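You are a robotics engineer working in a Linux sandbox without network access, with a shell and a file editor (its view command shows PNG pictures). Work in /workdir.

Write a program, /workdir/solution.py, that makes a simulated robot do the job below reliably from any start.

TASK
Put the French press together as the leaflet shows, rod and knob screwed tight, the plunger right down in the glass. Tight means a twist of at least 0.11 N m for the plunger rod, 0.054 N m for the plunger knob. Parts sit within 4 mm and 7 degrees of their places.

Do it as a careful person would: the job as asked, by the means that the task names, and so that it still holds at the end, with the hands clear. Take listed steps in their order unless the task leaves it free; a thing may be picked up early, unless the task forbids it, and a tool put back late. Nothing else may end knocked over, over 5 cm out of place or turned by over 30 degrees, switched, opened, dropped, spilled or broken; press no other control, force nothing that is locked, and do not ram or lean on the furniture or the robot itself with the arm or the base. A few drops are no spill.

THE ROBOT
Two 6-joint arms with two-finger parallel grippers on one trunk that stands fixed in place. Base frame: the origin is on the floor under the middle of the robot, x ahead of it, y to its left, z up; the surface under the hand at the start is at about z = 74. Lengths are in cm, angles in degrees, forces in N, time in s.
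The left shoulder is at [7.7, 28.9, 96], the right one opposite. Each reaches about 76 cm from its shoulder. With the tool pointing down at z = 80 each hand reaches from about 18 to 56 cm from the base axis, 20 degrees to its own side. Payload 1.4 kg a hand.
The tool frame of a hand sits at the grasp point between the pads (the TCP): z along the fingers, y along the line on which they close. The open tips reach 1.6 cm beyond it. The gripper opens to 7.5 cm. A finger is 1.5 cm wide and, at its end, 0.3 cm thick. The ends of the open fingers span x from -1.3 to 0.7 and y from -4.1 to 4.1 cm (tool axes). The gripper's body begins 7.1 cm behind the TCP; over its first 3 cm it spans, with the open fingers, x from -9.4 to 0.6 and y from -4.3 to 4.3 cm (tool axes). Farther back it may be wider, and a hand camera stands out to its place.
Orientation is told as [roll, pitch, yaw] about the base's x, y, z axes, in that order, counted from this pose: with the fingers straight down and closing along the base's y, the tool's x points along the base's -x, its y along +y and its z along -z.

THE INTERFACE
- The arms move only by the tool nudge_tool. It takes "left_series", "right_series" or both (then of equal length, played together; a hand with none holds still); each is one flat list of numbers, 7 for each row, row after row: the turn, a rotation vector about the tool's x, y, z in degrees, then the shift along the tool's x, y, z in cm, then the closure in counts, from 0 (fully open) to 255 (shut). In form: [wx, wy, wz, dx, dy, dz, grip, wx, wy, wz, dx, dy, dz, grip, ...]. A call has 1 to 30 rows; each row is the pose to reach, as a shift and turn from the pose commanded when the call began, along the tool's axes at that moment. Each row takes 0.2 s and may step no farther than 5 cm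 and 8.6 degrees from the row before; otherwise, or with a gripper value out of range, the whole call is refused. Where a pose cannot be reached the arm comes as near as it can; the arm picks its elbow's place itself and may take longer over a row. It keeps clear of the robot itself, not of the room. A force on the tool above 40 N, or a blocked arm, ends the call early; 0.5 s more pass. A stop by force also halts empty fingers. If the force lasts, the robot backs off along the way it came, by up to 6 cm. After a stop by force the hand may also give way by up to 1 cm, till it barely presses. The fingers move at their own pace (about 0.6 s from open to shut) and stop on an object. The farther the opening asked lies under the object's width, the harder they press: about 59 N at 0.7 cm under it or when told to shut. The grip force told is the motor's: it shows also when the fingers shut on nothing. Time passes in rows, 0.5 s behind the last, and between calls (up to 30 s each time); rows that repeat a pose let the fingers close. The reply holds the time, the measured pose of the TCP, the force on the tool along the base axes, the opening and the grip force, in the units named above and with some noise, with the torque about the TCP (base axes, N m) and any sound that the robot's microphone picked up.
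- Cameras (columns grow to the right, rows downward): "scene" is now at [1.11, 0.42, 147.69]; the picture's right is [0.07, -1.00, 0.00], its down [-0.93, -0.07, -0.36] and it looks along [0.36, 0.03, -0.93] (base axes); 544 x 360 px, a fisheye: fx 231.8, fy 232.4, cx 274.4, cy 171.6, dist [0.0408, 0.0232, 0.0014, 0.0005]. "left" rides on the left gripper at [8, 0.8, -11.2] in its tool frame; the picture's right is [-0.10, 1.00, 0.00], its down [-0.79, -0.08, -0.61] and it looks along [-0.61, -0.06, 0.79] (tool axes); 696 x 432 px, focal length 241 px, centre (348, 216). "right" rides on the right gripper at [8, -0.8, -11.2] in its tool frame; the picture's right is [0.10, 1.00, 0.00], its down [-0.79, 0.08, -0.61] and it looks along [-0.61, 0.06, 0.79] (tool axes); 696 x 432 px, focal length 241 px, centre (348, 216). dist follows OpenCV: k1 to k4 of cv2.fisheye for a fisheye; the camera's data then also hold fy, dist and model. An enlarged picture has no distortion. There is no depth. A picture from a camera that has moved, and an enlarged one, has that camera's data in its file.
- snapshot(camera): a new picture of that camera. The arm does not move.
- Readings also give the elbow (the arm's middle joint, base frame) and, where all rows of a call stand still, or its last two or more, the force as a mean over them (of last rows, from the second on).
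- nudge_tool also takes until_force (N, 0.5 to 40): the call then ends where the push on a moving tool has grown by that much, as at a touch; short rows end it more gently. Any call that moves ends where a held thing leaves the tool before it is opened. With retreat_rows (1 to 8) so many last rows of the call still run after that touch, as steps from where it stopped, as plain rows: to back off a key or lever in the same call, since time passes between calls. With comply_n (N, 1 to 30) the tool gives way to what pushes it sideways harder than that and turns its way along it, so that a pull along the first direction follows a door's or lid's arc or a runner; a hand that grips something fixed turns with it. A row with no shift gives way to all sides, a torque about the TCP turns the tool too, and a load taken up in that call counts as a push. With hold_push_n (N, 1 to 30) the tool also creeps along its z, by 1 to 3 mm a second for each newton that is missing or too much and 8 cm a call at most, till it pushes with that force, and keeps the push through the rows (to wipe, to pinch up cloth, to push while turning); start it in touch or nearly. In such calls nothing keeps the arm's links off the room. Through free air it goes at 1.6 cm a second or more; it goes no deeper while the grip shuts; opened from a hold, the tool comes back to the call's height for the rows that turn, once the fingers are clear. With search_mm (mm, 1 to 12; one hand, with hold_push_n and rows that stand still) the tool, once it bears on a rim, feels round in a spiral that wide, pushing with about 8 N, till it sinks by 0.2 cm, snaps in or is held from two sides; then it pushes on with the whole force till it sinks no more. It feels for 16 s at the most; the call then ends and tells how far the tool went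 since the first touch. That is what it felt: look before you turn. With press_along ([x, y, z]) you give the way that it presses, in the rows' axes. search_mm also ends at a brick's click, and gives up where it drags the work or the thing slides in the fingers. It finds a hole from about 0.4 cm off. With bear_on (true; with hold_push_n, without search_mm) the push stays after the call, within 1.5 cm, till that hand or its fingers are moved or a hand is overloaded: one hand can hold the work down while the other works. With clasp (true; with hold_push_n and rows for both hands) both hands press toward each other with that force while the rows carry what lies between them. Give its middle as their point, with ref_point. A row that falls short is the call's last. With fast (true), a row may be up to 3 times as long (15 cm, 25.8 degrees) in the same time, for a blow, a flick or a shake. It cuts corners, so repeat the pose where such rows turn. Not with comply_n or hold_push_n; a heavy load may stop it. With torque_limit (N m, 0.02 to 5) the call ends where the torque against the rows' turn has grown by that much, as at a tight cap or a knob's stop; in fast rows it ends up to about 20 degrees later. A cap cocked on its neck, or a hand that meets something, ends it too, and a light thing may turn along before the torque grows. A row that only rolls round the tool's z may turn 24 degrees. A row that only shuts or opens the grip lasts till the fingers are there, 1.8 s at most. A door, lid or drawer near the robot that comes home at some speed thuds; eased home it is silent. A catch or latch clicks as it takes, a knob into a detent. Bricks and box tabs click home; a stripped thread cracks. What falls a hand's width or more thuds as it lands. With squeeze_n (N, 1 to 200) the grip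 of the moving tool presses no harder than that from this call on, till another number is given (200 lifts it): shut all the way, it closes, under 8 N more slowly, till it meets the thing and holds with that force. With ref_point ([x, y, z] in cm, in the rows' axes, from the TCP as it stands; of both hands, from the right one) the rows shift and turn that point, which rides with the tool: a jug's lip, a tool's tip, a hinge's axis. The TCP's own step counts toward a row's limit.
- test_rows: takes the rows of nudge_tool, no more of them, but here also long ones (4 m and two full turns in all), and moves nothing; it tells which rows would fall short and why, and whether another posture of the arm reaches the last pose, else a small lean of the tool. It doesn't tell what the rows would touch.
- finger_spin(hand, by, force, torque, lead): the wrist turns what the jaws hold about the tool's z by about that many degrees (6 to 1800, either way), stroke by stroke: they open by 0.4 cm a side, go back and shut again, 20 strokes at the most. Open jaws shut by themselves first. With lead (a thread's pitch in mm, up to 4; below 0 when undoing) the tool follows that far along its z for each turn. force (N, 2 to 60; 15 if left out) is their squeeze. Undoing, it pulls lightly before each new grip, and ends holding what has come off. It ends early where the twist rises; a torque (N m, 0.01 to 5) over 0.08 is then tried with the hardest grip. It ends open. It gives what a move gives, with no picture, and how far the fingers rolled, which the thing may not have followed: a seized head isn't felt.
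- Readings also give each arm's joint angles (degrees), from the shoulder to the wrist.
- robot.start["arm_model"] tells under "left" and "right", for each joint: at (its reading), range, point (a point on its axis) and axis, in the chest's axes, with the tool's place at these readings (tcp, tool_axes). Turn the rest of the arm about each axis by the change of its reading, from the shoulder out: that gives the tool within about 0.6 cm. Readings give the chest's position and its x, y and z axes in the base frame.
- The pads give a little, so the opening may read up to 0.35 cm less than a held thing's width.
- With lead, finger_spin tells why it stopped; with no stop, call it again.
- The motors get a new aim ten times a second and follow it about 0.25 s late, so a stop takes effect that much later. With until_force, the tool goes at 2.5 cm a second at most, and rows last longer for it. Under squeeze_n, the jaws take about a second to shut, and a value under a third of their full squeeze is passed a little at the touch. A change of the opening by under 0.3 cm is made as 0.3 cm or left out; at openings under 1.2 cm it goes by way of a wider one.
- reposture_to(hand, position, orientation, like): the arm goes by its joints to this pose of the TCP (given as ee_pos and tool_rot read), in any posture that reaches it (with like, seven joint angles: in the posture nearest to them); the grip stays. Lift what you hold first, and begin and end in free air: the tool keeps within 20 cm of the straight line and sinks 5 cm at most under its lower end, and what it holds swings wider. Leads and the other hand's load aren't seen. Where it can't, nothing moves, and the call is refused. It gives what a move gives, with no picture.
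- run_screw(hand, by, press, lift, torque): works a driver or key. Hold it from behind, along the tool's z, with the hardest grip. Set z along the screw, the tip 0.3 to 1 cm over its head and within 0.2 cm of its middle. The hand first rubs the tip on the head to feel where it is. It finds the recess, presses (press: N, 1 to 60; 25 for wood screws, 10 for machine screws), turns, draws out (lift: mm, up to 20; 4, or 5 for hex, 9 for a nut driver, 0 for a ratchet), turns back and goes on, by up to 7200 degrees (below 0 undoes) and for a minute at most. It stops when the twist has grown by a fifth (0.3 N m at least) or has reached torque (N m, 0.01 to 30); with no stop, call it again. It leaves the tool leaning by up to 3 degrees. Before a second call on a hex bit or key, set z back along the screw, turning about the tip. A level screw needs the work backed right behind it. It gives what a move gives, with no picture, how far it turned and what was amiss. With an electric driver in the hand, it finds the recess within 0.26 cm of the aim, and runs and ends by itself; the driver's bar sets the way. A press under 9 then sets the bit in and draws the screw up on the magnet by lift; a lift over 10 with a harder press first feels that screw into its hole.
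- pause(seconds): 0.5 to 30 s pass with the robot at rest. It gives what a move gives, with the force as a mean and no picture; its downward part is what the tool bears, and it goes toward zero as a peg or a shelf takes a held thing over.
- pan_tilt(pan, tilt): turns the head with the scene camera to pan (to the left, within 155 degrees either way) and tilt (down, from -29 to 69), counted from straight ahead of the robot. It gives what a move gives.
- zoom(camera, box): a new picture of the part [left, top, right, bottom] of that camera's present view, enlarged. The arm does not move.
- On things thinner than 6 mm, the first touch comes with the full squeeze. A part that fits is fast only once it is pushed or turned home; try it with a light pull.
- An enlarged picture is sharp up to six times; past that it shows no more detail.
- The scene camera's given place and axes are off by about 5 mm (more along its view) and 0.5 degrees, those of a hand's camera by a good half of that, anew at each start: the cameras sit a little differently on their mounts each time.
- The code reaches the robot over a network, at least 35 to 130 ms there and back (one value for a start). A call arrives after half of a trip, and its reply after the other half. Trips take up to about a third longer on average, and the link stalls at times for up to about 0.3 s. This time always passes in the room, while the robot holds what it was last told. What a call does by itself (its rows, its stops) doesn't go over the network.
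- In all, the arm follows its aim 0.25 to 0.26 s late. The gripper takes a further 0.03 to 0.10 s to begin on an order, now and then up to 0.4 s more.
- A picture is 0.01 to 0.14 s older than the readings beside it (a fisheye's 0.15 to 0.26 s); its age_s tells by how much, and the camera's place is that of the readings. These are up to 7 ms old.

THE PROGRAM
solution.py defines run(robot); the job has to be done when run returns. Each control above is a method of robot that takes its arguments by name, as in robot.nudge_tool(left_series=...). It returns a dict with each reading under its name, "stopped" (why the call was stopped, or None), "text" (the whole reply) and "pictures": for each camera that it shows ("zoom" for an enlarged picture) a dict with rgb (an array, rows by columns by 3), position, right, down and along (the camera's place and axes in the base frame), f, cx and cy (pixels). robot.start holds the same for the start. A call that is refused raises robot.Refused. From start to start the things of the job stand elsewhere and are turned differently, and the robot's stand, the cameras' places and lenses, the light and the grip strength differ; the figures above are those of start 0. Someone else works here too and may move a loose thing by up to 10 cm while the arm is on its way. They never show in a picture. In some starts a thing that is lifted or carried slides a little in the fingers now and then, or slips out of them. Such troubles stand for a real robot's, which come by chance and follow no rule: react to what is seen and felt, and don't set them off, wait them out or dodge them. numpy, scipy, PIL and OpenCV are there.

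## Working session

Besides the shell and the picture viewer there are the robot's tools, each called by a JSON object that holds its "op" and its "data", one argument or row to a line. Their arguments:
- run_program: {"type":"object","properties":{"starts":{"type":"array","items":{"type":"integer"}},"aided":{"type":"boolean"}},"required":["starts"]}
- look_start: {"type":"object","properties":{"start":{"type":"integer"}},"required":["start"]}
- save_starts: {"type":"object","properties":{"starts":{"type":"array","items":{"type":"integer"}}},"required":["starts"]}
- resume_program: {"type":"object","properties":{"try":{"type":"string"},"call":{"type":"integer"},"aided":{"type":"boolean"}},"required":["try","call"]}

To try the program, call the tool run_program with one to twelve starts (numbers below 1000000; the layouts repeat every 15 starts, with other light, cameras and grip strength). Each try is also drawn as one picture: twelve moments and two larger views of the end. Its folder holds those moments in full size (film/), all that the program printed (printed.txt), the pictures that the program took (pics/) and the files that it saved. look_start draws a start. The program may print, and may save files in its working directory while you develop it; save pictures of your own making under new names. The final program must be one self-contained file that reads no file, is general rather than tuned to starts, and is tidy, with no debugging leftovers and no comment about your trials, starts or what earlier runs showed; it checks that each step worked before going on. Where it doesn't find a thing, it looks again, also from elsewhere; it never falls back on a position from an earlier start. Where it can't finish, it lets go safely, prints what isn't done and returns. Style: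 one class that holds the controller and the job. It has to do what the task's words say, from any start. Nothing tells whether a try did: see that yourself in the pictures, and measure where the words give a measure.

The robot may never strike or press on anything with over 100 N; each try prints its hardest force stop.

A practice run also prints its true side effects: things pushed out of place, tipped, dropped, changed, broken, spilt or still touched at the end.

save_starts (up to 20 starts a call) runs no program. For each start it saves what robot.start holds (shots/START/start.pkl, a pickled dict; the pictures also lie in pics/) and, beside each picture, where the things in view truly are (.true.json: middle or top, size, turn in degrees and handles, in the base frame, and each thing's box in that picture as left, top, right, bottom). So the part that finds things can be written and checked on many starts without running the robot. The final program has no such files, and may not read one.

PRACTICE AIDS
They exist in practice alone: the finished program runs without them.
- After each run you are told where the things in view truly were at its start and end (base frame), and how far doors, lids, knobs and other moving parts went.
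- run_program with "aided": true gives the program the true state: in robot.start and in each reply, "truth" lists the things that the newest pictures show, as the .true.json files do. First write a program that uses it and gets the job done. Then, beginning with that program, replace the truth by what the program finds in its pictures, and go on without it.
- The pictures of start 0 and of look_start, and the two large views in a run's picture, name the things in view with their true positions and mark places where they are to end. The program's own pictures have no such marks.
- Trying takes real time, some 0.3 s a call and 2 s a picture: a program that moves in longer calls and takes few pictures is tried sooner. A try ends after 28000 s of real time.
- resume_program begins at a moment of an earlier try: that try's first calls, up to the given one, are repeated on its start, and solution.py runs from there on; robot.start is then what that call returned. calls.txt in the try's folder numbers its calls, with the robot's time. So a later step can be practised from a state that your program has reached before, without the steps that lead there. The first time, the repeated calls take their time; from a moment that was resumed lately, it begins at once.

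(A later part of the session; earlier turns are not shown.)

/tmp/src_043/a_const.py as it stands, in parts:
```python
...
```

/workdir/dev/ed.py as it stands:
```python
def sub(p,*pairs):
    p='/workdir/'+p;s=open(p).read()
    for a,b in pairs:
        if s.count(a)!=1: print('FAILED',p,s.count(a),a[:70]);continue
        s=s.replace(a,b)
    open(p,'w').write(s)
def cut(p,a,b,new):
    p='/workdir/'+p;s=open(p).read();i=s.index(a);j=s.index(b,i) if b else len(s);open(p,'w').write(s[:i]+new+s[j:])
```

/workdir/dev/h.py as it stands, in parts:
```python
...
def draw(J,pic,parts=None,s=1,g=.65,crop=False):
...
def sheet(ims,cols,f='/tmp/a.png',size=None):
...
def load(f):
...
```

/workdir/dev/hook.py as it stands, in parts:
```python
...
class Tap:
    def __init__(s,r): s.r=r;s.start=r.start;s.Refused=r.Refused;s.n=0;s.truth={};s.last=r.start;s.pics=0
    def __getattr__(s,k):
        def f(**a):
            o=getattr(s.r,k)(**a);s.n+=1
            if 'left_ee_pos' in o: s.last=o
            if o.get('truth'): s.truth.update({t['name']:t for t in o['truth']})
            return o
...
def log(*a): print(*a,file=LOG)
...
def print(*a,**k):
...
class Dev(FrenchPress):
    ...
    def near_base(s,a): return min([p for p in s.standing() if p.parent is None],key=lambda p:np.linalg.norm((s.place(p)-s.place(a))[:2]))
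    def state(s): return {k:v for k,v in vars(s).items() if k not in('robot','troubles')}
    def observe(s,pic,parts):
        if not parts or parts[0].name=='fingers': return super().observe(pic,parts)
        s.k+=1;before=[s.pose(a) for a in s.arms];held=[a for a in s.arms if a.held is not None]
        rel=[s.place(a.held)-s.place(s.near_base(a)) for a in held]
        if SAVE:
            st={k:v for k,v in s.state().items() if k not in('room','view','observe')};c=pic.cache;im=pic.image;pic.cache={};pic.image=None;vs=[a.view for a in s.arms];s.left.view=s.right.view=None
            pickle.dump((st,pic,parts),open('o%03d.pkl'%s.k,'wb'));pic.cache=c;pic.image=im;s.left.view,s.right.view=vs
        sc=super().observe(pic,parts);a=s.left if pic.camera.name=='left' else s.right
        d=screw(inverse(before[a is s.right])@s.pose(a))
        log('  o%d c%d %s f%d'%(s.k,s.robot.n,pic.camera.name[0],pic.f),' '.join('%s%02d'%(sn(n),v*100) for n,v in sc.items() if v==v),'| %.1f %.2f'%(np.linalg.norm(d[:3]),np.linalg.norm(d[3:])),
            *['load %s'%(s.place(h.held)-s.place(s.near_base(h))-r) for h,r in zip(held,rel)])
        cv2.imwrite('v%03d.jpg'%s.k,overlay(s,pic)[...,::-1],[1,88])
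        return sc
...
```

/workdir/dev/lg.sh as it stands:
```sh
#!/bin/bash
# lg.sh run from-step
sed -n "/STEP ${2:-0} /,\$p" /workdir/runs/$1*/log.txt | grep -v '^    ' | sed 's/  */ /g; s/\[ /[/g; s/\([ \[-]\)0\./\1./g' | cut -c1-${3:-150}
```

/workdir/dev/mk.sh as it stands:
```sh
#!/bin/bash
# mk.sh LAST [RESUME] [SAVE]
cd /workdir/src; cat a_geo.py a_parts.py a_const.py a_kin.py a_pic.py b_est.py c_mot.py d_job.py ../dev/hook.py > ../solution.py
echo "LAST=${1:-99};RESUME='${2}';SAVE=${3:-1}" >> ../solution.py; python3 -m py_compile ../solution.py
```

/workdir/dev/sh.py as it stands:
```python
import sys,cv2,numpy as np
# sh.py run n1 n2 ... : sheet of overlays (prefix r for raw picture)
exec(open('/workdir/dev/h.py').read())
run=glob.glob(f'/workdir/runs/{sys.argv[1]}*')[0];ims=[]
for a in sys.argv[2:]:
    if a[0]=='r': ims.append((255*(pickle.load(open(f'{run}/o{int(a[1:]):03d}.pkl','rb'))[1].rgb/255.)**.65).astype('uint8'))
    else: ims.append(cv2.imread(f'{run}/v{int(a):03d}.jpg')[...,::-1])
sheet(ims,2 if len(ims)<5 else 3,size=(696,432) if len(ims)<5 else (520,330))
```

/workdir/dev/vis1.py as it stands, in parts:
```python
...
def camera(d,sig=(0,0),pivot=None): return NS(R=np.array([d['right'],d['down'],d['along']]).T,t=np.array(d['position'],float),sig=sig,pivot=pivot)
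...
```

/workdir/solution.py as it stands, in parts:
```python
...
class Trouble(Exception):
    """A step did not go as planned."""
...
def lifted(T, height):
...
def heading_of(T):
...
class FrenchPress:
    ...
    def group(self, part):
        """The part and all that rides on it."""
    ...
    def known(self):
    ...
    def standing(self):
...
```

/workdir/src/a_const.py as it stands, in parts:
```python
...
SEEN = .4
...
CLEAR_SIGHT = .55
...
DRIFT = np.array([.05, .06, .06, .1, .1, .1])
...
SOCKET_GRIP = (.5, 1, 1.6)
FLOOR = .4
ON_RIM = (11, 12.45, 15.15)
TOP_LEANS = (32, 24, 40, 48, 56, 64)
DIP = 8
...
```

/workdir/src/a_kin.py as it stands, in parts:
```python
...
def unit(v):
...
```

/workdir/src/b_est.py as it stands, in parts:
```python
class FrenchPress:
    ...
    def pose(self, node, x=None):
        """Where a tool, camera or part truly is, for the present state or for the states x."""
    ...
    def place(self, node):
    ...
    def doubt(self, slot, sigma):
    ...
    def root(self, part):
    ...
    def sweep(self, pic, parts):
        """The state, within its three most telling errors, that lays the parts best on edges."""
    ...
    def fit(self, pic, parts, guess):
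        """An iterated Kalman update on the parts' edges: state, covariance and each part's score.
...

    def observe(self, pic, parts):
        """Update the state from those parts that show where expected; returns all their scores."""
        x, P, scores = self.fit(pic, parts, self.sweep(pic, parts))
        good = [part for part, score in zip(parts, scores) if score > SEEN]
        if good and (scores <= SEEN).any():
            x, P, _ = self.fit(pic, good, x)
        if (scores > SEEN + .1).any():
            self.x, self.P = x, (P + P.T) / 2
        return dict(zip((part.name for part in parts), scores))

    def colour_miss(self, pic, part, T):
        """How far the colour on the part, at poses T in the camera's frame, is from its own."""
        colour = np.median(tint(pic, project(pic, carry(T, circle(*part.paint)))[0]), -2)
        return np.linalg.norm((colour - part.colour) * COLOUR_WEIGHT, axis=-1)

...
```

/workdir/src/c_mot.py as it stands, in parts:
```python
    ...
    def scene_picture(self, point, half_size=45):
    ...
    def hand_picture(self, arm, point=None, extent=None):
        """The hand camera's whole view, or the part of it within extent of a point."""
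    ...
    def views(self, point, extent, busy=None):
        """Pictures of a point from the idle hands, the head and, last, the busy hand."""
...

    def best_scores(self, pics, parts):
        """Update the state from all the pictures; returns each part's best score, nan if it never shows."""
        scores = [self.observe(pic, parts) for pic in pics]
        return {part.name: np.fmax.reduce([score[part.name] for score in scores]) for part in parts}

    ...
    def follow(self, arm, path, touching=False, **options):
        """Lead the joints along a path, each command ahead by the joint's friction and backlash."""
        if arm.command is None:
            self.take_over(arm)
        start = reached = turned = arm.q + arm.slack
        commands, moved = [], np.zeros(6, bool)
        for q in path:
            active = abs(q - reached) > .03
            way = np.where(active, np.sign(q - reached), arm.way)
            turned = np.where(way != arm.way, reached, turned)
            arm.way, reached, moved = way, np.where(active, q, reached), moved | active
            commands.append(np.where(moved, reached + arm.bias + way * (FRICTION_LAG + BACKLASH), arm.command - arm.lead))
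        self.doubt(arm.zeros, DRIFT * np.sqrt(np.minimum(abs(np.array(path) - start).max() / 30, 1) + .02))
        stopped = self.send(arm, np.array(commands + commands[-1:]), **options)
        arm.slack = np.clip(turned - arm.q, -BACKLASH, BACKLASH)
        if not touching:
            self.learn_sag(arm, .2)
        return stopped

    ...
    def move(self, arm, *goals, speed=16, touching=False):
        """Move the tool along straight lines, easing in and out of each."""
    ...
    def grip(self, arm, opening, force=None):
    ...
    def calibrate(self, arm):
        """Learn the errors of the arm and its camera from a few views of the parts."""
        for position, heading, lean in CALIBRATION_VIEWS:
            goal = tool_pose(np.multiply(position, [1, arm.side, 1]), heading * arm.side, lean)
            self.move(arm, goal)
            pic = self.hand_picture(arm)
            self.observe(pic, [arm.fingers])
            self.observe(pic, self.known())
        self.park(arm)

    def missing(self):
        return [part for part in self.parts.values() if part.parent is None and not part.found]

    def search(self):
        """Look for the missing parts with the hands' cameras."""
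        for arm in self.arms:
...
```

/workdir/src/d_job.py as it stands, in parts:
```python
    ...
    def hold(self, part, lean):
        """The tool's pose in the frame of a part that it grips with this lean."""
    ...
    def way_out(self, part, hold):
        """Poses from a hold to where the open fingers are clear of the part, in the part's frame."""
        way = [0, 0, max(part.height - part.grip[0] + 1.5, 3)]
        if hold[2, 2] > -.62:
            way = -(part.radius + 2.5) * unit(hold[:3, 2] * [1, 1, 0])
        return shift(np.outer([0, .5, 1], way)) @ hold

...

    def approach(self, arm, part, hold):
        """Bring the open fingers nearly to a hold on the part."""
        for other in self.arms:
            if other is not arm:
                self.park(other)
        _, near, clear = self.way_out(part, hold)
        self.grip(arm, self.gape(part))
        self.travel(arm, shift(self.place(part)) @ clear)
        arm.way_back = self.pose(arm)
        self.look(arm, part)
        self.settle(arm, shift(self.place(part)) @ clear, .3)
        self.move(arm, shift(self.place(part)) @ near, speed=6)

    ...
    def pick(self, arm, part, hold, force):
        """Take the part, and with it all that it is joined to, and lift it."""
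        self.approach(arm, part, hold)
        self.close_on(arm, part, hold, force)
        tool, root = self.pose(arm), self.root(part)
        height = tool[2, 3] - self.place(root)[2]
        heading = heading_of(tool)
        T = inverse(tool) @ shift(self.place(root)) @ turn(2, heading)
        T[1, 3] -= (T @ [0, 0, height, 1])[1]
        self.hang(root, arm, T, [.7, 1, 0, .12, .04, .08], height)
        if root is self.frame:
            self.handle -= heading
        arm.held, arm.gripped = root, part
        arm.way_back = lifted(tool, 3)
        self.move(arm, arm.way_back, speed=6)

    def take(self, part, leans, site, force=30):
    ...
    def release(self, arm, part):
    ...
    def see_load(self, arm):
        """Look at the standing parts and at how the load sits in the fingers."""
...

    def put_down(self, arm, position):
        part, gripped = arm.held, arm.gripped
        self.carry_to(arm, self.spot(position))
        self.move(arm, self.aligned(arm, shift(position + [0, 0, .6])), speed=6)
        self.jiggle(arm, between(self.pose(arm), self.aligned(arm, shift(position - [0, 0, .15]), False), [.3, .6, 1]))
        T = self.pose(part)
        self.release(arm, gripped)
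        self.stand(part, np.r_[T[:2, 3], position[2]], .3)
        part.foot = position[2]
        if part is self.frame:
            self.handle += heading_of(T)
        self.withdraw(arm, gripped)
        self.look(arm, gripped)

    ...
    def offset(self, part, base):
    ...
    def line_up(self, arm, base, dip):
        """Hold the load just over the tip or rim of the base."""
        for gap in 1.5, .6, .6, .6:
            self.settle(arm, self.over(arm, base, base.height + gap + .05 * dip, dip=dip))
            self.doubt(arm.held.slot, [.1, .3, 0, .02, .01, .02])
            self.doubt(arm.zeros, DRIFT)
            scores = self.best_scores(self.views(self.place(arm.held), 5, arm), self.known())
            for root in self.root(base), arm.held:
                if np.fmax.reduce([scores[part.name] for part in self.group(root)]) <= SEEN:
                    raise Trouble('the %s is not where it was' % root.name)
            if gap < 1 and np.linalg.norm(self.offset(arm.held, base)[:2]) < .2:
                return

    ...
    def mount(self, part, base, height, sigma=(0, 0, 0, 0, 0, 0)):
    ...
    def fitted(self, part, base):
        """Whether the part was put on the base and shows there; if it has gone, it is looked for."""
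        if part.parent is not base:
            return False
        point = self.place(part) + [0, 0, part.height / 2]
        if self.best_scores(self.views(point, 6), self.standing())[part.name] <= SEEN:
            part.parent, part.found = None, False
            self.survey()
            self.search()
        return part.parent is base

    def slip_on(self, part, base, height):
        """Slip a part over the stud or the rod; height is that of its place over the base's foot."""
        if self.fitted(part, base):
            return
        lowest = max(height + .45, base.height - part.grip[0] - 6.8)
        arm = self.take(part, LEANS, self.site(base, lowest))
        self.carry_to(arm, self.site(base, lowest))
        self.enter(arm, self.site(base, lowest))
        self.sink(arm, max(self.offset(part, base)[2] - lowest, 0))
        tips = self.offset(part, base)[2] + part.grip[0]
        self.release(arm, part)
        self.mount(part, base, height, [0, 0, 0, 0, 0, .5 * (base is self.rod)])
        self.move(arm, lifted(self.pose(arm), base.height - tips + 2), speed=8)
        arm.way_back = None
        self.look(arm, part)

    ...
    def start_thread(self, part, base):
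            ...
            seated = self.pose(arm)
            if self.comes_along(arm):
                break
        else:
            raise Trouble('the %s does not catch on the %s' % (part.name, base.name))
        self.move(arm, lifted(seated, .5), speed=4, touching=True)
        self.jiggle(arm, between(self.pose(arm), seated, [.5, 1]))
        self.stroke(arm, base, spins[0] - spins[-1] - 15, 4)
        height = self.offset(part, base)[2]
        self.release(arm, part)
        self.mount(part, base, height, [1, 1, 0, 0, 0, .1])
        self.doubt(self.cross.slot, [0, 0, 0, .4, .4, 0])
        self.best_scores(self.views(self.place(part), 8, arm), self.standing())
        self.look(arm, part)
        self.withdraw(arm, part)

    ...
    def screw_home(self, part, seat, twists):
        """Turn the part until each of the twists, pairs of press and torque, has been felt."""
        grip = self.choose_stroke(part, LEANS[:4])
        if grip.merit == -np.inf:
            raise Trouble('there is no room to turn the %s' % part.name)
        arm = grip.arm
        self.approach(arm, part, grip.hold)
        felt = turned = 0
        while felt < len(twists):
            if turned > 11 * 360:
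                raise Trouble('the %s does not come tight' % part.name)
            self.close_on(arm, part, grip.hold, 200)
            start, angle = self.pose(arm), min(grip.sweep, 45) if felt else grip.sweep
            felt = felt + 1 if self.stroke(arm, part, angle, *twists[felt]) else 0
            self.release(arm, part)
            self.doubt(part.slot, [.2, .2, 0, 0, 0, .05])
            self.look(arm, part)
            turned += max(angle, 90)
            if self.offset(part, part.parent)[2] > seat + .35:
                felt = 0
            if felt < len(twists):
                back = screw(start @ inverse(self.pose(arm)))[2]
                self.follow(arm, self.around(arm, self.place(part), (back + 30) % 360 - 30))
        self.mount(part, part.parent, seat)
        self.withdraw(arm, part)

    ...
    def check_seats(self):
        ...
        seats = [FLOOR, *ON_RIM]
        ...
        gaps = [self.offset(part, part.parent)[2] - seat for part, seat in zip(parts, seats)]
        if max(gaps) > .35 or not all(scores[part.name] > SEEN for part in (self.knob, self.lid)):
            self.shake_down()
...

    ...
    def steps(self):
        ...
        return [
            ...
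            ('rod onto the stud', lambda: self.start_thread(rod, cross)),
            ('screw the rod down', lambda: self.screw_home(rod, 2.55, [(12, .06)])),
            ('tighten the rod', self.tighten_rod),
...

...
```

```bash
cd /workdir; python3 - <<'E'
exec(open('/workdir/dev/ed.py').read())
cut('src/b_est.py','    def observe(self, pic, parts):','    def colour_miss','''    def estimate(self, pic, parts, doubts=()):
        """State, covariance and scores after a picture, given more doubt about some slots of the state."""
        prior = self.P.copy()
        for slot, sigma in doubts:
            self.doubt(slot, sigma)
        x, P, scores = self.fit(pic, parts, self.sweep(pic, parts))
        good = [part for part, score in zip(parts, scores) if score > SEEN]
        if good and (scores <= SEEN).any():
            x, P, _ = self.fit(pic, good, x)
        self.P = prior
        return Record(x=x, P=(P + P.T) / 2, scores=scores)

    def suspicions(self, pic, parts, moved):
        """What may have happened unnoticed: an arm is off, a load has slid, a part was pushed."""
        roots = {self.root(part).name for part in parts}
        for arm in self.arms:
            laden = arm.held is not None and arm.held.name in roots
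            if laden or pic.camera is arm.camera:
                yield [(arm.zeros, 8 * DRIFT)]
            if laden:
                yield [(arm.held.slot, [1.5, 4, 0, .25, .05, .3 * (arm.gripped.height - arm.gripped.grip[0])])]
        if moved is not None:
            yield [(self.root(moved).slot, [0, 0, 0, .6, .6, 0])]

    def observe(self, pic, parts, moved=None):
        """Update the state from those parts that show where expected; returns all their scores.

        A suspicion is taken up if the parts fit clearly better with it.
        """
        plain = best = self.estimate(pic, parts)
        margin = .05
        for doubts in self.suspicions(pic, parts, moved):
            other = self.estimate(pic, parts, doubts)
            gains = np.maximum(other.scores, SEEN) - np.maximum(plain.scores, SEEN)
            gain = np.nansum(gains) / np.sqrt(np.isfinite(gains).sum() + 1e-9)
            if gain > margin:
                best, margin = other, gain
        if (best.scores > SEEN + .1).any():
            self.x, self.P = best.x, best.P
        return dict(zip((part.name for part in parts), best.scores))

''')
E
cat > /tmp/t4.py <<'E'
exec(open('/workdir/dev/h.py').read())
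def sn(n): return n.split()[1][:3] if n.split()[0] in('plunger','press','guide','splash','copper') else n[:3]
G=[]
for run in sys.argv[1:]:
  for f in sorted(glob.glob(f'/workdir/runs/{run}/o*.pkl'))[3:230]:
    J,pic,parts=load(f);plain=J.estimate(pic,parts)
    for d in J.suspicions(pic,parts,None):
        o=J.estimate(pic,parts,d);g=np.maximum(o.scores,SEEN)-np.maximum(plain.scores,SEEN);g=np.nansum(g)/np.sqrt(np.isfinite(g).sum()+1e-9)
        kind='arm' if d[0][1][2] else 'load';G.append((kind=='arm',g))
        if g>.05:
            a=J.left if d[0][0]==J.left.zeros or J.left.held is not None and J.left.held.slot==d[0][0] else J.right;n=a if kind=='arm' else a.held
            print(run[-1],f[-7:-4],pic.camera.name[0],kind,'%.2f'%g,(J.pose(n,o.x)-J.pose(n,plain.x))[:3,3],' '.join('%s%02d>%02d'%(sn(p.name),u*100,v*100) for p,u,v in zip(parts,plain.scores,o.scores) if abs(u-v)>.04)[:90])
G=np.array(G)
for k in 0,1: print(k,(G[:,0]==k).sum(),np.percentile(G[G[:,0]==k,1],[5,50,80,90,95,99]))
E
(python3 /tmp/t4.py 045_start4 > /tmp/o4.txt &  python3 /tmp/t4.py 045_start8 > /tmp/o8.txt; wait); cat /tmp/o4.txt /tmp/o8.txt
```

```text
4 030 r arm 0.10 [-0.06  0.01  0.01] sil68>80 spi73>81 bus81>86
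4 041 r arm 0.05 [-0.03  0.02  0.01] spi77>82
4 052 r arm 0.10 [0.02 0.09 0.04] red67>72 gol67>80 bus76>86
4 054 l arm 0.06 [ 0.05 -0.13 -0.04] cro56>32 red75>83 gol65>79 spi68>78
4 054 l load 0.09 [-0.11  0.08  0.1 ] cro56>63 red75>81 spi68>81
4 062 l arm 0.06 [-0.04  0.1   0.16] cro62>69 sil67>71
4 063 r arm 0.07 [-0.01  0.02  0.02] red63>71 gol70>74 bus81>86
4 065 l arm 0.08 [-0.04  0.18  0.18] cro50>62 sil75>71 red59>73 spi76>69
4 071 r arm 0.11 [ 0.13 -0.05 -0.11] bus59>86
4 073 l arm 0.08 [-0.11  0.04  0.22] cro69>73 gol70>78
4 074 r arm 0.12 [-0.17  0.14  0.05] red66>71 bus60>86
4 076 l arm 0.08 [-0.1   0.03  0.23] cro57>68
4 077 r arm 0.19 [-0.18  0.12  0.1 ] red62>72 gol69>75 bus56>86
4 083 r arm 0.14 [ 0.06 -0.11  0.01] bus51>87
4 087 l arm 0.09 [0.22 0.22 0.08] cro58>70 rod62>70
4 115 l arm 0.30 [-0.46  0.33  0.18] spi51>74 lid44>74 kno42>27 gla27>59
4 115 l arm 0.06 [-0.09  0.01 -0.15] spi51>62 gua81>31 lid44>73 kno42>31 gla27>57
4 115 l load 0.10 [-0.24 -0.22 -0.26] spi51>62 gua81>47 lid44>73 kno42>27 gla27>57
4 118 l arm 0.30 [-0.55  0.32  0.37] spi55>72 lid42>74 gla25>59
4 121 l arm 0.32 [-0.85  0.27  0.37] spi55>73 lid44>74 kno40>50 gla28>60
4 124 l arm 0.31 [-0.54  0.34  0.35] spi53>75 lid42>72 gla24>59
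4 127 r arm 0.06 [ 0.09 -0.02 -0.29] spi68>79
4 132 l arm 0.32 [-0.56  0.2   0.16] rod75>82 gua31>72 kno37>56 gla26>52
4 133 s arm 0.06 [-0.13  0.03 -0.  ] lid66>81
4 133 s load 0.08 [-0.2   0.03 -0.13] lid66>87
4 134 r load 0.05 [ 0.04  0.03 -0.01] lid61>69
4 135 l arm 0.30 [-0.49  0.47  0.64] gua27>72 kno35>63 gla26>51
4 136 s arm 0.07 [-0.12  0.01  0.01] lid61>81
4 136 s load 0.09 [-0.26  0.01 -0.  ] lid61>86
4 145 l arm 0.06 [-0.11  0.2   0.59] kno37>48 fra64>69
4 154 l arm 0.26 [-0.49  0.15  0.01] rod73>78 gua36>86 lid69>44 bus35>66 gla49>60
4 156 r load 0.06 [ 0.07 -0.38  0.31] kno66>74
4 157 l arm 0.30 [-0.4   0.26  0.01] spi35>62 rod76>82 gua34>78 lid68>38 bus42>74 gla51>62
4 159 r arm 0.08 [ 0.08 -0.66  0.15] rod72>83
0 94 [-0.01  0.01  0.02  0.04  0.06  0.09]
1 244 [-0.03  0.01  0.02  0.06  0.1   0.31]
8 019 r arm 0.21 [ 0.    0.07 -0.01] cro31>35 red49>75 gua63>75 kno44>58
8 022 r arm 0.41 [ 0.    0.14 -0.07] cro34>42 red42>75 gua23>77 bus24>30 kno29>59 gla47>62
8 024 l arm 0.20 [-0.09  0.22  0.1 ] cro42>71
8 025 r arm 0.37 [-0.01  0.15 -0.07] cro30>36 sil70>61 red38>76 gua23>79 bus26>31 kno24>55 gla46>60
8 027 l arm 0.45 [-0.12  0.25  0.12] cro39>69 kno42>91
8 039 r arm 0.30 [ 0.04  0.15 -0.07] gua37>79 bus24>30 kno25>60 gla51>66
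8 042 r arm 0.24 [ 0.03  0.05 -0.06] sil41>46 gua33>78 bus25>30 kno20>52 gla49>60
8 044 l arm 0.14 [-0.26 -0.11  0.24] sil57>79
8 044 l load 0.08 [-0.    0.08  0.02] cro43>52 sil57>61
8 045 r arm 0.22 [ 0.04  0.17 -0.12] red68>60 gua17>77 bus28>32 kno12>55 gla49>65
8 048 r arm 0.12 [ 0.02  0.14 -0.03] red64>45 gua28>77 kno11>45 gla48>58
8 051 r arm 0.14 [ 0.07  0.17 -0.05] red74>46 gua19>77 kno15>53 gla46>66
8 054 r arm 0.22 [0.05 0.17 0.03] red63>46 gua25>74 kno16>61 gla45>61
8 101 l arm 0.08 [-0.26 -0.1   0.8 ] sil54>50 red68>74 spi49>64
8 102 r arm 0.20 [-0.06  0.15 -0.  ] gua50>73 bus31>38 kno28>67 gla47>59
8 104 l arm 0.06 [-0.22 -0.18  0.72] cro42>73 sil75>54 red58>68 spi62>70 rod71>66 gua73>43 kno37>61
8 105 l arm 0.11 [0.12 0.15 0.16] red53>67 gol58>67 spi69>54 rod70>63 bus75>80 kno45>73
8 129 r arm 0.06 [ 0.05 -0.08  0.03] gua55>68
8 139 l arm 0.05 [-0.07  0.15 -0.04] spi58>64 rod70>75
8 147 l arm 0.37 [-0.05  0.22 -0.08] rod68>75 gua41>63 gla53>80 fra59>88
8 150 l arm 0.34 [-0.1   0.07  0.03] spi52>61 gua45>64 gla51>76 fra60>88
8 153 r arm 0.06 [ 0.02 -0.13  0.04] cro51>60 sil52>60 red58>64 spi65>55 rod61>65
8 154 l arm 0.05 [ 0.08 -0.02 -0.1 ] rod73>82
8 157 l arm 0.07 [ 0.07 -0.03 -0.15] cro59>73 sil72>63 red66>75 gua66>75
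8 164 l arm 0.12 [-0.07  0.2   0.14] rod68>74 lid57>65 gla43>55
8 167 l arm 0.07 [-0.05  0.13 -0.01] rod79>83 lid52>64
8 219 r arm 0.06 [ 0.21  0.06 -0.16] kno60>72
8 220 r arm 0.06 [-0.03  0.01 -0.09] kno61>73
8 229 r arm 0.11 [-0.1   0.03 -0.18] spi30>50 rod66>72 gua67>76
0 102 [-0.01  0.    0.01  0.02  0.02  0.05]
1 249 [-0.01  0.    0.02  0.06  0.14  0.37]
```

```bash
cd /workdir; sed -n '/STEP 7 /,/STEP 10 /p' runs/045_start5/log.txt | sed 's/  */ /g' | grep -E "STROKE|err|STEP" | tail -9 | cut -c1-200; sed -n '/STEP 8 /,/STEP 9 /p' runs/045_start5/log.txt | sed 's/  */ /g' | cut -c1-150; echo; sed -n '/STEP 3 /,/STEP 4 /p' runs/045_start8/log.txt | sed 's/  */ /g; s/\([ \[-]\)0\./\1./g' | cut -c1-150 | head -32
```

```text
 STROKE l 202.5 12 False [-0.1 -0.12 -0.1 ] h 2.92
 STROKE l 202.5 12 True [ 0.09 0.06 -0.13] h 2.85
 err red[-0.21 0.28 -0.01] gol[-0.21 0.28 -0.01] spi[-0.21 0.18 -0.01] rod[-0.21 0.28 -0.01] [('spi', [76.0, 76.6]), ('rod', [76.6, 93.3])] rel [140.0, 179.0]
STEP 8 call 380 t 860.8
 STROKE r 30 21 False [-0.88 -0. -0.13] h 2.55
 err red[-0.06 0.24 -0.01] gol[-0.16 0.24 -0.01] spi[-0.16 0.24 -0.01] rod[-0.16 0.24 -0.01] [('spi', [76.0, 76.6]), ('rod', [76.6, 93.3])] rel [165.0, 166.0]
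STEP 9 call 399 t 906.7
 err gol[-0.17 0.26 -0.01] spi[-0.27 0.26 -0.01] rod[-0.17 0.26 -0.01] gua[-0.17 0.26 -0.08] [('rod', [76.6, 93.3]), ('gua', [77.7, 80.3])] rel [165.0, 166.0]
STEP 10 call 447 t 999.5
STEP 8 call 380 t 860.8
 o110 c386 r f240 cro73 sil75 red79 gol78 spi81 rod62 bus85 kno71 | 0.3 0.31
 o111 c390 r f240 cro70 sil74 red81 gol79 spi78 rod65 bus83 kno69 | 0.0 0.02
 STROKE r 30 21 False [-0.88 -0. -0.13] h 2.55
 o112 c398 r f240 cro73 sil78 red79 gol81 spi78 rod61 bus83 kno65 fra72 | 0.4 0.21
 err red[-0.06 0.24 -0.01] gol[-0.16 0.24 -0.01] spi[-0.16 0.24 -0.01] rod[-0.16 0.24 -0.01] [('spi', [76.0, 76.6]), ('rod', [76.6, 93.3])] rel [165.0
STEP 9 call 399 t 906.7

STEP 3 call 97 t 212.3
 pick left red spacer lean 0 q [ 26. 31. 117. 33. 90. -64.]
 o29 c101 l f240 red69 gol74 spi84 rod74 | .3 .16
 o30 c104 l f240 red71 gol76 spi84 rod75 | .0 .02
 width 5.64 25.9
 o31 c110 l f240 cro48 sil75 gua82 kno85 fra73 | .2 .11 load [-.03 -.09 .07]
 o32 c110 l f240 red75 | .0 .00 load [-.02 .04 -.01]
 o33 c117 r f962 cro38 sil37 red70 gua77 bus30 kno49 gla63 | .1 .04 load [ .01 -. .01]
 o34 c117 s f1340 cro27 sil62 gua77 bus90 kno64 | .0 .01 load [-.01 . -. ]
 o35 c117 l f654 cro45 sil79 red66 | .1 .03 load [ .01 -.03 .01]
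 o36 c122 r f962 cro29 sil37 red62 gua75 bus28 kno53 gla57 | .0 .03 load [-.04 -.03 -.06]
 o37 c122 s f1339 cro24 sil59 gua80 bus89 kno65 gla21 | .0 .00 load [-. . -.]
 o38 c122 l f651 cro42 sil77 red66 | .1 .05 load [-.01 -.04 .02]
 LOWER [. .] [ .14 -.32 -.05]
 o39 c129 r f962 cro41 sil42 red67 gua37 bus24 kno25 gla51 | .0 .01 load [.3 .22 .03]
 o40 c129 s f1340 cro35 sil45 gua78 bus90 kno63 | .0 .01 load [-.03 -.03 .01]
 o41 c129 l f651 cro59 sil60 red64 | .3 .15 load [ .02 .13 -.07]
 o42 c135 r f962 cro44 sil41 red61 gua33 bus25 kno20 gla49 | .0 .00 load [ .11 -.05 .03]
 o43 c135 s f1339 cro34 sil49 gua78 bus89 kno62 gla21 | .0 .01 load [-. . -.]
 o44 c135 l f651 cro43 sil57 red65 | .1 .04 load [ .01 .03 -.02]
 LOWER [. .] [ .16 -.08 -.06]
 LOWER [.2 . ] [ .15 .09 -.07]
 LOWER [-.2 . ] [ .03 -.34 -.1 ]
 o45 c146 r f962 cro43 sil45 red68 gua17 bus28 kno12 gla49 | .0 .00 load [-.01 .09 -.01]
 o46 c146 s f1340 cro33 sil54 gua77 bus88 kno61 gla34 | .0 .00 load [-.01 . . ]
 o47 c146 l f651 cro62 sil62 red65 | .3 .16 load [ .07 .13 -.08]
 o48 c151 r f962 cro39 sil46 red64 gua28 bus29 kno11 gla48 | .0 .00 load [-.01 .01 -.01]
 o49 c151 s f1340 cro26 sil53 gua75 bus88 kno60 gla31 | .0 .00 load [-. . -.]
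 o50 c151 l f651 cro62 sil65 red66 | .2 .13 load [ .04 .1 -.06]
 LOWER [. .2] [ .34 -.14 -.23]
 LOWER [ . -.2] [-.01 .05 -.23]
 LOWER [.38 . ] [ .05 .29 -.2 ]
```

```bash
cd /workdir; cat > /tmp/t2.py <<'E'
exec(open('/workdir/dev/h.py').read())
ims=[]
for k in (22,23,24,33,34,35,45,47):
    J,pic,parts=load(f'/workdir/runs/045_start8/o{k:03d}.pkl')
    print(k,J.place(J.red),J.place(J.cross))
    ims.append(draw(J,pic,[J.cross,J.silver]+[J.red]*(k>30),s=2,crop=True))
sheet(ims,4,size=(390,390))
E
python3 /tmp/t2.py; grep -E "err|LOWER|STEP" runs/045_start8/log.txt | sed -n '2,9p' | sed 's/  */ /g' | cut -c1-150
```

```text
22 [36.26 19.59 76.  ] [35.13  0.19 73.99]
23 [36.26 19.59 76.  ] [35.14  0.19 73.99]
24 [36.25 19.59 76.  ] [35.12  0.17 73.99]
33 [35.01  0.38 79.11] [35.04  0.31 73.99]
34 [35.    0.37 79.12] [35.04  0.31 73.99]
35 [35.01  0.38 79.12] [35.05  0.32 73.99]
45 [34.9   0.01 79.01] [34.93  0.05 73.98]
47 [34.97 -0.03 79.  ] [35.02 -0.08 73.98]
 err cro[-0.05 0.23 -0. ] [('cro', [74.0, 77.6])] rel [137.0, 104.0]
STEP 1 call 29 t 67.1
 err cro[ 0.01 0.19 -0. ] [('cro', [74.0, 77.6])] rel [152.0, 104.0]
STEP 2 call 50 t 112.0
 LOWER [0. 0.] [ 0.2 -0.16 -0.09]
 LOWER [0. 0.] [-0.01 -0.03 -0.83]
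 err cro[ 0.05 0.21 -0.01] sil[ 0.05 0.11 -0.01] [('cro', [74.0, 77.6]), ('sil', [74.8, 75.2])] rel [152.0, 104.0]
STEP 3 call 97 t 212.3
```

View /tmp/a.png

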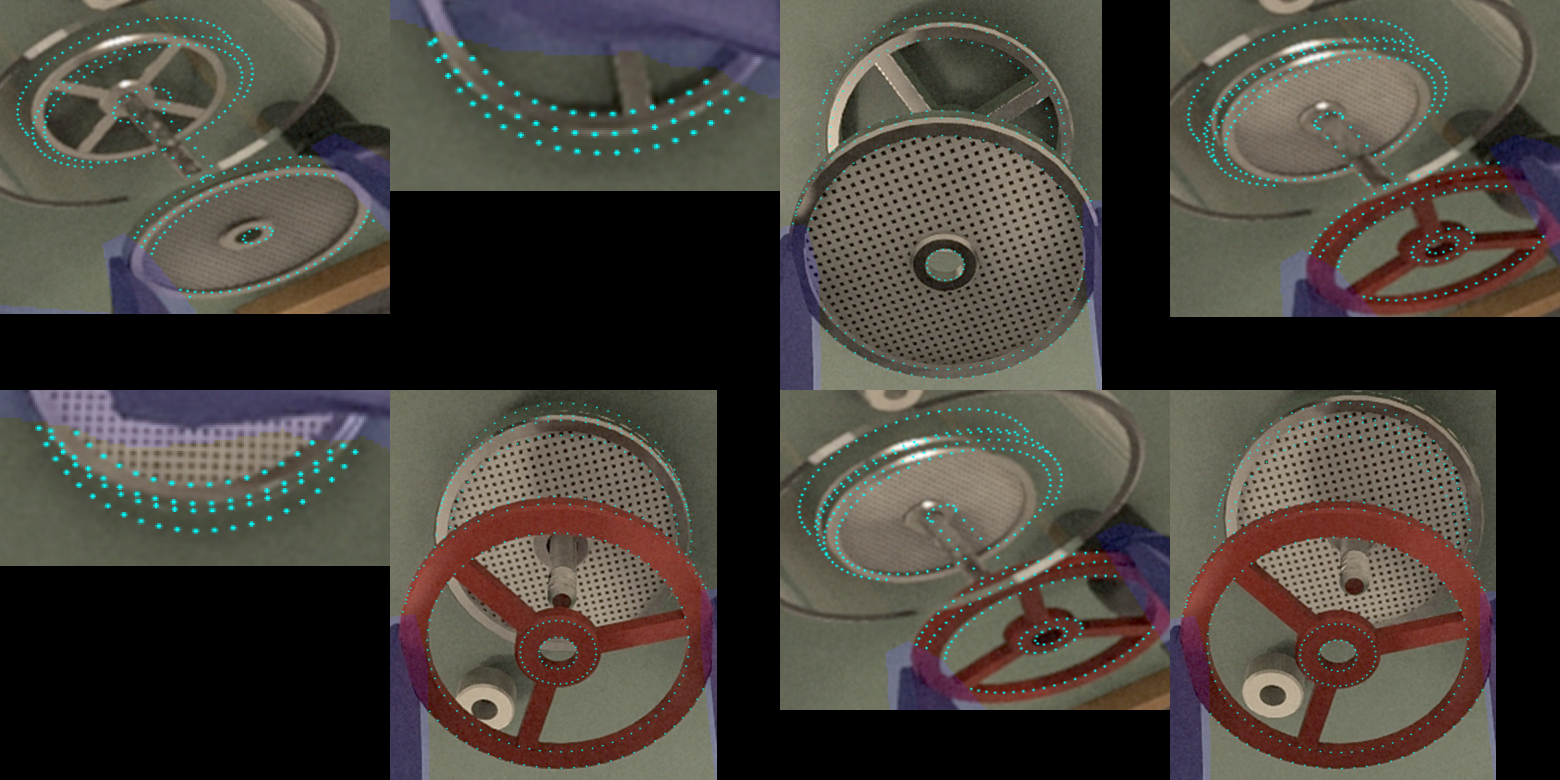

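```bash
cd /workdir; python3 - <<'E'
exec(open('/workdir/dev/ed.py').read())
sub('src/c_mot.py',
("np.sqrt(np.minimum(abs(np.array(path) - start).max() / 30, 1) + .02)","np.sqrt(abs(np.array(path) - start).max() / 30 + .02)"),
('''    def best_scores(self, pics, parts):''','''    def best_scores(self, pics, parts, moved=None):'''),
("scores = [self.observe(pic, parts) for pic in pics]","scores = [self.observe(pic, parts, moved) for pic in pics]"))
cut('src/d_job.py','        pic = self.hand_picture(arm)\n        scores = [self.observe(pic, self.standing())[part.name]]','    def approach','''        pic = self.hand_picture(arm)
        score = self.observe(pic, self.standing(), part)[part.name]
        if not score > CLEAR_SIGHT:
            pics = [self.scene_picture(self.place(part)), pic]
            score = np.fmax(score, self.best_scores(pics, self.standing(), part)[part.name])
        if score <= SEEN + .05:
            raise Trouble('the %s is not where it was' % part.name)

''')
cut('src/d_job.py','''        pic = self.hand_picture(arm)
        self.observe(pic, self.standing())
        for slid''','    def put_down','''        pic = self.hand_picture(arm)
        self.observe(pic, self.standing())
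        self.doubt(arm.held.slot, [.3, .6, 0, .05, .01, .05])
        if not self.load_shows(arm, [pic]) and not self.load_shows(arm, self.views(self.place(arm.held), 8, arm)):
            raise Trouble('the %s has slipped' % arm.held.name)

    def load_shows(self, arm, pics):
        return np.nanmax([0, *self.best_scores(pics, self.group(arm.held)).values()]) > CLEAR_SIGHT

''')
sub('src/d_job.py',
('''        arm.way_back = lifted(tool, 3)
        self.move(arm, arm.way_back, speed=6)
''','''        foot = self.place(root)[2]
        for _ in range(3):
            arm.way_back = lifted(self.pose(arm), foot + 3 - self.place(root)[2])
            self.move(arm, arm.way_back, speed=6)
            self.see_load(arm)
            if self.place(root)[2] > foot + 2:
                break
'''),
("scores = self.best_scores(self.views(self.place(arm.held), 5, arm), self.known())","scores = self.best_scores(self.views(self.place(arm.held), 5, arm), self.known(), base)"),
("        height = self.offset(part, base)[2]\n        self.release(arm, part)\n        self.mount(part, base, height, [1, 1, 0, 0, 0, .1])",
 "        self.release(arm, part)\n        self.mount(part, base, base.height - .4, [1, 1, 0, 0, 0, .15])"),
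("        self.best_scores(self.views(self.place(part), 8, arm), self.standing())\n","        self.best_scores(self.views(self.place(part), 8, arm), self.standing(), part)\n"),
('''            turned += max(angle, 90)
            if self.offset(part, part.parent)[2] > seat + .35:
                felt = 0
''','''            turned += max(angle, 90)
'''),
("self.screw_home(rod, 2.55, [(12, .06)])","self.screw_home(rod, 2.55, [(12, .06), (12, .06)])"),
("            self.doubt(part.slot, [.2, .2, 0, 0, 0, .05])\n","""            self.x[part.slot.stop - 1] -= np.clip(self.offset(part, part.parent)[2] - seat, 0, PITCH * angle / 360)
            self.doubt(part.slot, [.2, .2, 0, 0, 0, .02])
"""),
("        if self.best_scores(self.views(point, 6), self.standing())[part.name] <= SEEN:","        if self.best_scores(self.views(point, 6), self.standing(), part)[part.name] <= SEEN:"),
)
sub('src/a_const.py',('FLOOR = .4\n','FLOOR = .4\nPITCH = .1\n'))
sub('dev/hook.py',("    def observe(s,pic,parts):\n        if not parts or parts[0].name=='fingers': return super().observe(pic,parts)","    def observe(s,pic,parts,moved=None):\n        if not parts or parts[0].name=='fingers': return super().observe(pic,parts)"),
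("sc=super().observe(pic,parts);","sc=super().observe(pic,parts,moved);"),
("for h,r in zip(held,rel)])","for h,r in zip(held,rel)],*['E%s'%(s.miss(h.held)-s.miss(s.near_base(h))) for h in held if s.robot.truth and h.held.name in s.robot.fresh])"),
("    def state(s)","    def miss(s,p): return (s.pose(p)@[0,0,p.height/2,1])[:3]-s.robot.truth[p.name]['centre']\n    def state(s)"),
("            if o.get('truth'): s.truth.update({t['name']:t for t in o['truth']})","            if o.get('truth'): s.truth.update({t['name']:t for t in o['truth']});s.fresh={t['name'] for t in o['truth']}"),
("s.truth={};","s.truth={t['name']:t for t in r.start.get('truth',[])};s.fresh=set();"),
("    def miss(s,p): return (s.pose(p)@[0,0,p.height/2,1])[:3]-s.robot.truth[p.name]['centre']","    def miss(s,p): return (s.pose(p)@[0,0,p.height/2,1])[:3]-s.robot.truth.get(p.name,{'centre':np.nan})['centre']"),
)
E
cat > dev/x_sock.py <<'E'

def _yaw(s,tag):
    s.scene_picture(s.place(s.cross));t=s.robot.truth;a=s.right
    log('   YAW',tag,t['plunger rod']['yaw'],t['cross plate']['yaw'],(t['plunger rod']['yaw']-t['cross plate']['yaw'])%360,'cross plate' in s.robot.fresh,t['cross plate']['centre'],'hd %.1f w %.2f'%(heading_of(s.pose(a)),a.opening),a.torque,a.force)
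for _n in ('grip','jiggle','follow'):
    def _w(n):
        f=getattr(Dev,n)
        def g(s,*a,**k):
            r=f(s,*a,**k);_yaw(s,n);return r
        setattr(Dev,n,g)
    _w(_n)
E
dev/mk.sh 9 /workdir/runs/045_start5/s08.pkl; cat dev/x_sock.py >> solution.py
```

```text
(no output)
```

{"op": "resume_program", "data": {
  "try": "045_start5",
  "call": 380,
  "aided": true
}}

```text
start 5: the program ran to its end; ended at 905 s after 31 calls; force stops 0; side effects: none; picture: runs/046_start5/film.png
truly, at the start (base frame, cm): press frame middle [48.5, -10.4, 78.4], turned -98.0 degrees; glass beaker middle [53.9, -26.9, 80.1], turned -163.0 degrees; cross plate middle [38.2, 9.2, 75.8], turned 171.0 degrees; silver mesh middle [57.8, 25.1, 76.2], turned -94.0 degrees; red spacer middle [57.2, 16.1, 76.2], turned -94.0 degrees; gold mesh middle [48.9, 25.7, 76.2], turned -94.0 degrees; spiral plate middle [48.2, 16.7, 76.3], turned -94.0 degrees; splash guard middle [58.7, -14.2, 75.2], turned 10.0 degrees; copper lid middle [39.7, -27.6, 75.3], turned 2.0 degrees; guide bush middle [36.2, -5.7, 74.4], turned -83.0 degrees; plunger rod middle [64.0, 20.1, 83.1], turned 176.0 degrees; plunger knob middle [40.3, 1.2, 75.5], turned 24.0 degrees; drying board middle [55.5, 20.7, 75.3], turned -94.0 degrees
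truly, at the end (base frame, cm): press frame middle [48.5, -10.4, 78.4], turned -98.0 degrees; glass beaker middle [53.9, -26.9, 80.1], turned -163.0 degrees; cross plate middle [33.1, 1.5, 75.8], turned 52.0 degrees; silver mesh middle [33.1, 1.4, 75.0], turned -134.0 degrees; red spacer middle [33.1, 1.4, 75.4], turned 175.0 degrees; gold mesh middle [33.1, 1.4, 75.8], turned -141.0 degrees; spiral plate middle [33.2, 1.5, 76.3], turned -135.0 degrees; splash guard middle [58.7, -14.2, 75.2], turned 10.0 degrees; copper lid middle [39.7, -27.6, 75.3], turned 2.0 degrees; guide bush middle [36.2, -5.7, 74.4], turned -83.0 degrees; plunger rod middle [33.1, 1.5, 84.9], turned 175.0 degrees; plunger knob middle [40.3, 1.2, 75.5], turned 24.0 degrees; drying board middle [55.5, 20.7, 75.3], turned -94.0 degrees
```

```bash
cd /workdir; dev/lg.sh 046 8 170
```

```text
STEP 8 call 380 t 860.8
 YAW follow -155.0 65.0 140.0 True [33.6, 1.7, 75.8] hd -60.0 w 7.49 [-.03 . .02] [-.9 2. -1.6]
 YAW grip -155.0 65.0 140.0 True [33.6, 1.7, 75.8] hd -60.4 w 3.36 [-.01 .04 . ] [-.3 .2 -.5]
 YAW follow -155.0 65.0 140.0 True [33.6, 1.7, 75.8] hd 105.3 w 3.36 [-.01 .01 -.01] [-2.1 -.4 .2]
 o110 c389 r f240 cro73 sil78 red79 gol79 spi80 rod66 bus84 kno70 | .3 .33
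 YAW jiggle -155.0 65.0 140.0 True [33.6, 1.7, 75.8] hd 105.2 w 3.36 [. -.01 . ] [-.3 -.8 -.4]
 settle [.04 -.12 -.3 ] 2
 YAW follow -155.0 65.0 140.0 True [33.6, 1.7, 75.8] hd 105.1 w 3.36 [.03 . .03] [-1.6 -.7 .2]
 o111 c394 r f240 cro75 sil79 red81 gol81 spi80 rod55 bus85 kno69 | .1 .03
 YAW follow -155.0 65.0 140.0 True [33.6, 1.7, 75.8] hd 105.1 w 3.36 [.02 .06 .03] [-.6 -1.5 .1]
 YAW jiggle -155.0 65.0 140.0 True [33.6, 1.7, 75.8] hd 105.1 w 3.36 [.01 -.06 .05] [-.7 .2 -.9]
 YAW grip -155.0 65.0 140.0 True [33.5, 1.7, 75.8] hd 105.1 w 1.50 [.04 .03 .02] [1.2 .1 -.4]
 YAW jiggle -156.0 65.0 139.0 True [33.5, 1.7, 75.8] hd 104.7 w 1.50 [.05 -.12 . ] [-.5 -1. 22.2]
 YAW follow 175.0 52.0 123.0 True [33.3, 1.7, 75.8] hd 75.1 w 1.50 [.16 -.2 .08] [1.2 -.3 19.6]
 YAW jiggle 175.0 52.0 123.0 True [33.1, 1.5, 75.8] hd 75.1 w 1.50 [.09 .02 .01] [-1.3 -.1 -.6]
 STROKE r 30 21 False [-.85 -.12 -.1 ] h 2.55
 YAW grip 175.0 52.0 123.0 True [33.1, 1.5, 75.8] hd 75.2 w 3.39 [.09 . .01] [-.1 -.3 .3]
 o112 c409 r f240 cro72 sil77 red77 gol82 spi79 rod63 bus84 kno65 fra72 | .4 .18
 YAW follow 175.0 52.0 123.0 True [33.1, 1.5, 75.8] hd 74.5 w 3.39 [-.03 .01 -.03] [.6 .6 -.5]
 err red[-.09 .3 -.01] gol[-.09 .3 -.01] spi[-.19 .2 -.01] rod[-.09 .2 -.01] [('spi', [76.0, 76.6]), ('rod', [76.6, 93.3])] rel [123.0, 209.0]
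STEP 9 call 411 t 905.2
```

```bash
cd /workdir; grep -E "^c(38[6-9]|39[0-9]) " runs/045_start5/send.txt | sed 's/  */ /g; s/\([ \[-]\)0\./\1./g' | cut -c1-170; echo; tail -9 runs/046_start5/send.txt | sed 's/  */ /g; s/\([ \[-]\)0\./\1./g' | cut -c1-170; sed -n '378,400p' runs/045_start5/calls.txt | tr '\n' ';'; python3 dev/sh.py 045_start5 111 112
```

```text
c387 r n10 dq [-.28 .34 -.57 -.39 -.59 -.4 ] lag [-.22 .56 .03 -.31 . .24] F [-.9 -.1 .1] z 78.62 w 3.36
c388 r n10 dq [-.1 .29 .3 .2 -. .3 ] lag [-.19 .55 -.22 -.48 .08 .11] F [-.2 -.1 .5] z 78.30 w 3.36
c389 r n5 dq [ 2.6 .7 -.49 -3.49 .7 4.1 ] lag [ .01 .9 -.27 -.66 .59 .2 ] F [-1.1 -.5 -.1] z 78.16 w 3.36
c391 r n5 dq [ 2.2 .09 .06 -3.02 1. 3.4 ] lag [ .17 1.1 -.59 -.61 .46 .41] F [-1.1 -1.6 2.5] z 78.21 w 3.36
c392 r n10 dq [-.02 -.02 .03 -.28 -.01 .2 ] lag [-.17 .39 -.26 -.08 .1 -.12] F [-.2 -.1 .7] z 78.20 w 3.36
c393 r n2 dq [ . .01 . -. . -. ] lag [-.17 .38 -.26 -.08 .1 -.12] F [ .2 -.2 .4] z 78.20 w 1.50
c394 r n11 dq [ .03 .03 .21 1. 1. -.1 ] lag [-.19 6.34 3.07 6.23 11.11 -. ] F [-1.7 -2.6 22.7] z 77.82 w 1.50
c395 r n12 dq [ 6.01 -7.07 21.61 -39.1 21.9 37.6 ] lag [ .14 5.88 3.66 15.76 5.77 1.32] F [ 1.3 -2.2 18.6] z 77.52 w 1.50
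c396 r n13 dq [ .07 .07 -.24 -1.82 -.59 .4 ] lag [-.38 .38 .03 1.68 .64 -.48] F [.7 .7 .7] z 78.06 w 1.50
c397 r n2 dq [-.01 -.01 .2 .1 .5 . ] lag [-.37 .39 -.17 1.58 .14 -.48] F [-.3 -.3 -.2] z 77.91 w 3.39
c399 r n6 dq [-3.55 -3.29 6.11 -.99 -2.32 -2.8 ] lag [-.68 -.17 .29 -.92 -.67 -.51] F [ 1.1 1.2 -.8] z 78.07 w 3.39

c392 r n5 dq [ 2.28 .83 -.08 -3. .62 3.7 ] lag [ .15 1.04 -.61 -.79 .53 .6 ] F [-1.6 -.7 .2] z 78.13 w 3.36
c395 r n5 dq [ 2.5 .49 -.58 -3.29 .79 4. ] lag [ .09 .9 -.34 -.8 .61 .38] F [-.6 -1.5 .1] z 78.23 w 3.36
c397 r n10 dq [-.12 -.11 .36 -.42 .11 -.1 ] lag [-.17 .21 -.24 -.18 .18 .16] F [-.7 .2 -.9] z 78.14 w 3.36
c399 r n2 dq [ .05 -.06 .03 .01 .09 . ] lag [-.21 .27 -.27 -.19 .08 .16] F [ 1.2 .1 -.4] z 78.16 w 1.50
c401 r n11 dq [ .07 -.02 .3 .7 1. .1 ] lag [-.24 6.27 2.99 6.47 11.12 -.02] F [-.5 -1. 22.2] z 77.81 w 1.50
c403 r n12 dq [ 5.97 -6.81 21.4 -39.3 22.01 37.7 ] lag [ .17 5.57 3.77 16.13 5.7 1.33] F [ 1.2 -.3 19.6] z 77.50 w 1.50
c405 r n13 dq [-.01 -.31 .22 -1.69 -.4 .6 ] lag [-.31 .63 -.43 1.45 .5 -.52] F [-1.3 -.1 -.6] z 78.06 w 1.50
c407 r n2 dq [ .03 -. -.25 1.18 .1 -.3 ] lag [-.34 .64 -.18 .27 .4 -.22] F [-.1 -.3 .3] z 77.87 w 3.39
c410 r n6 dq [-3.61 -3.59 5.93 -.58 -2.2 -2.8 ] lag [-.66 -.01 .42 -1.35 -.74 -.4 ] F [ .6 .6 -.5] z 78.18 w 3.39
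378 857.6 s snapshot;379 858.6 s reposture_to;380 860.8 s nudge_tool;381 867.5 s nudge_tool;382 869.1 s nudge_tool;383 870.3 s nudge_tool;384 877.0 s nudge_tool;385 882.0 s nudge_tool;386 882.0 s snapshot;387 884.9 s nudge_tool;388 887.4 s nudge_tool;389 889.0 s nudge_tool;390 889.0 s snapshot;391 890.8 s nudge_tool;392 893.4 s nudge_tool;393 894.5 s nudge_tool;394 897.3 s nudge_tool;395 900.2 s nudge_tool;396 903.4 s nudge_tool;397 904.6 s nudge_tool;398 904.6 s snapshot;399 906.7 s nudge_tool;400 907.7 s nudge_tool;
```

```bash
cd /workdir; python3 - <<'E'
exec(open('/workdir/dev/ed.py').read())
sub('src/d_job.py',
("            way = -(part.radius + 2.5) * unit(hold[:3, 2] * [1, 1, 0])","            way = [0, 0, 1.5] - (part.radius + 2.5) * unit(hold[:3, 2] * [1, 1, 0])"),
("max(gaps) > .35","max(gaps) > .45"))
E
python3 dev/plan.py runs/045_start{6,7,8,9}/s01.pkl; dev/mk.sh 99
```

```text
045_start6 cro:r0 ->(35,-2) sil:l0/6 spa:l0/7 gol:l0/7 spi:l0/7 rod:l24/8[22] turn:r202 turn:l60 gua:l32/6 lid:r24/7 bus:r32/6 kno:r16/9[21] turn:r158 bea:r48 ->(36,-26) kno:r32/8 bea:l72/8 5s
045_start7 cro:l32 ->(35,-2) sil:l0/7 spa:l0/7 gol:l0/7 spi:l0/8 rod:l16/9[20] turn:r202 turn:l82 gua:r48/5 lid:r16/7 bus:r8/7 kno:r16/9[20] turn:r158 bea:r40 ->(36,-27) kno:r32/8 bea:r72/8 6s
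045_start8 cro:r0 ->(35,0) sil:l0/7 spa:l0/7 gol:l0/7 spi:l0/7 rod:l16/9[24] turn:l202 turn:l45 gua:r16/7 lid:r16/7 bus:r40/4 kno:l32/6[21] turn:l150 kno:r32/8 bea:r66/7 2s
045_start9 cro:r24 ->(35,-6) sil:l0/7 spa:l8/6 gol:l0/7 spi:l0/7 rod:l24/8[19] turn:r202 turn:l75 gua:r8/7 lid:r8/7 bus:r0/6 kno:r32/7[22] turn:r180 FAIL the plunger knob is out of reach 8s
```

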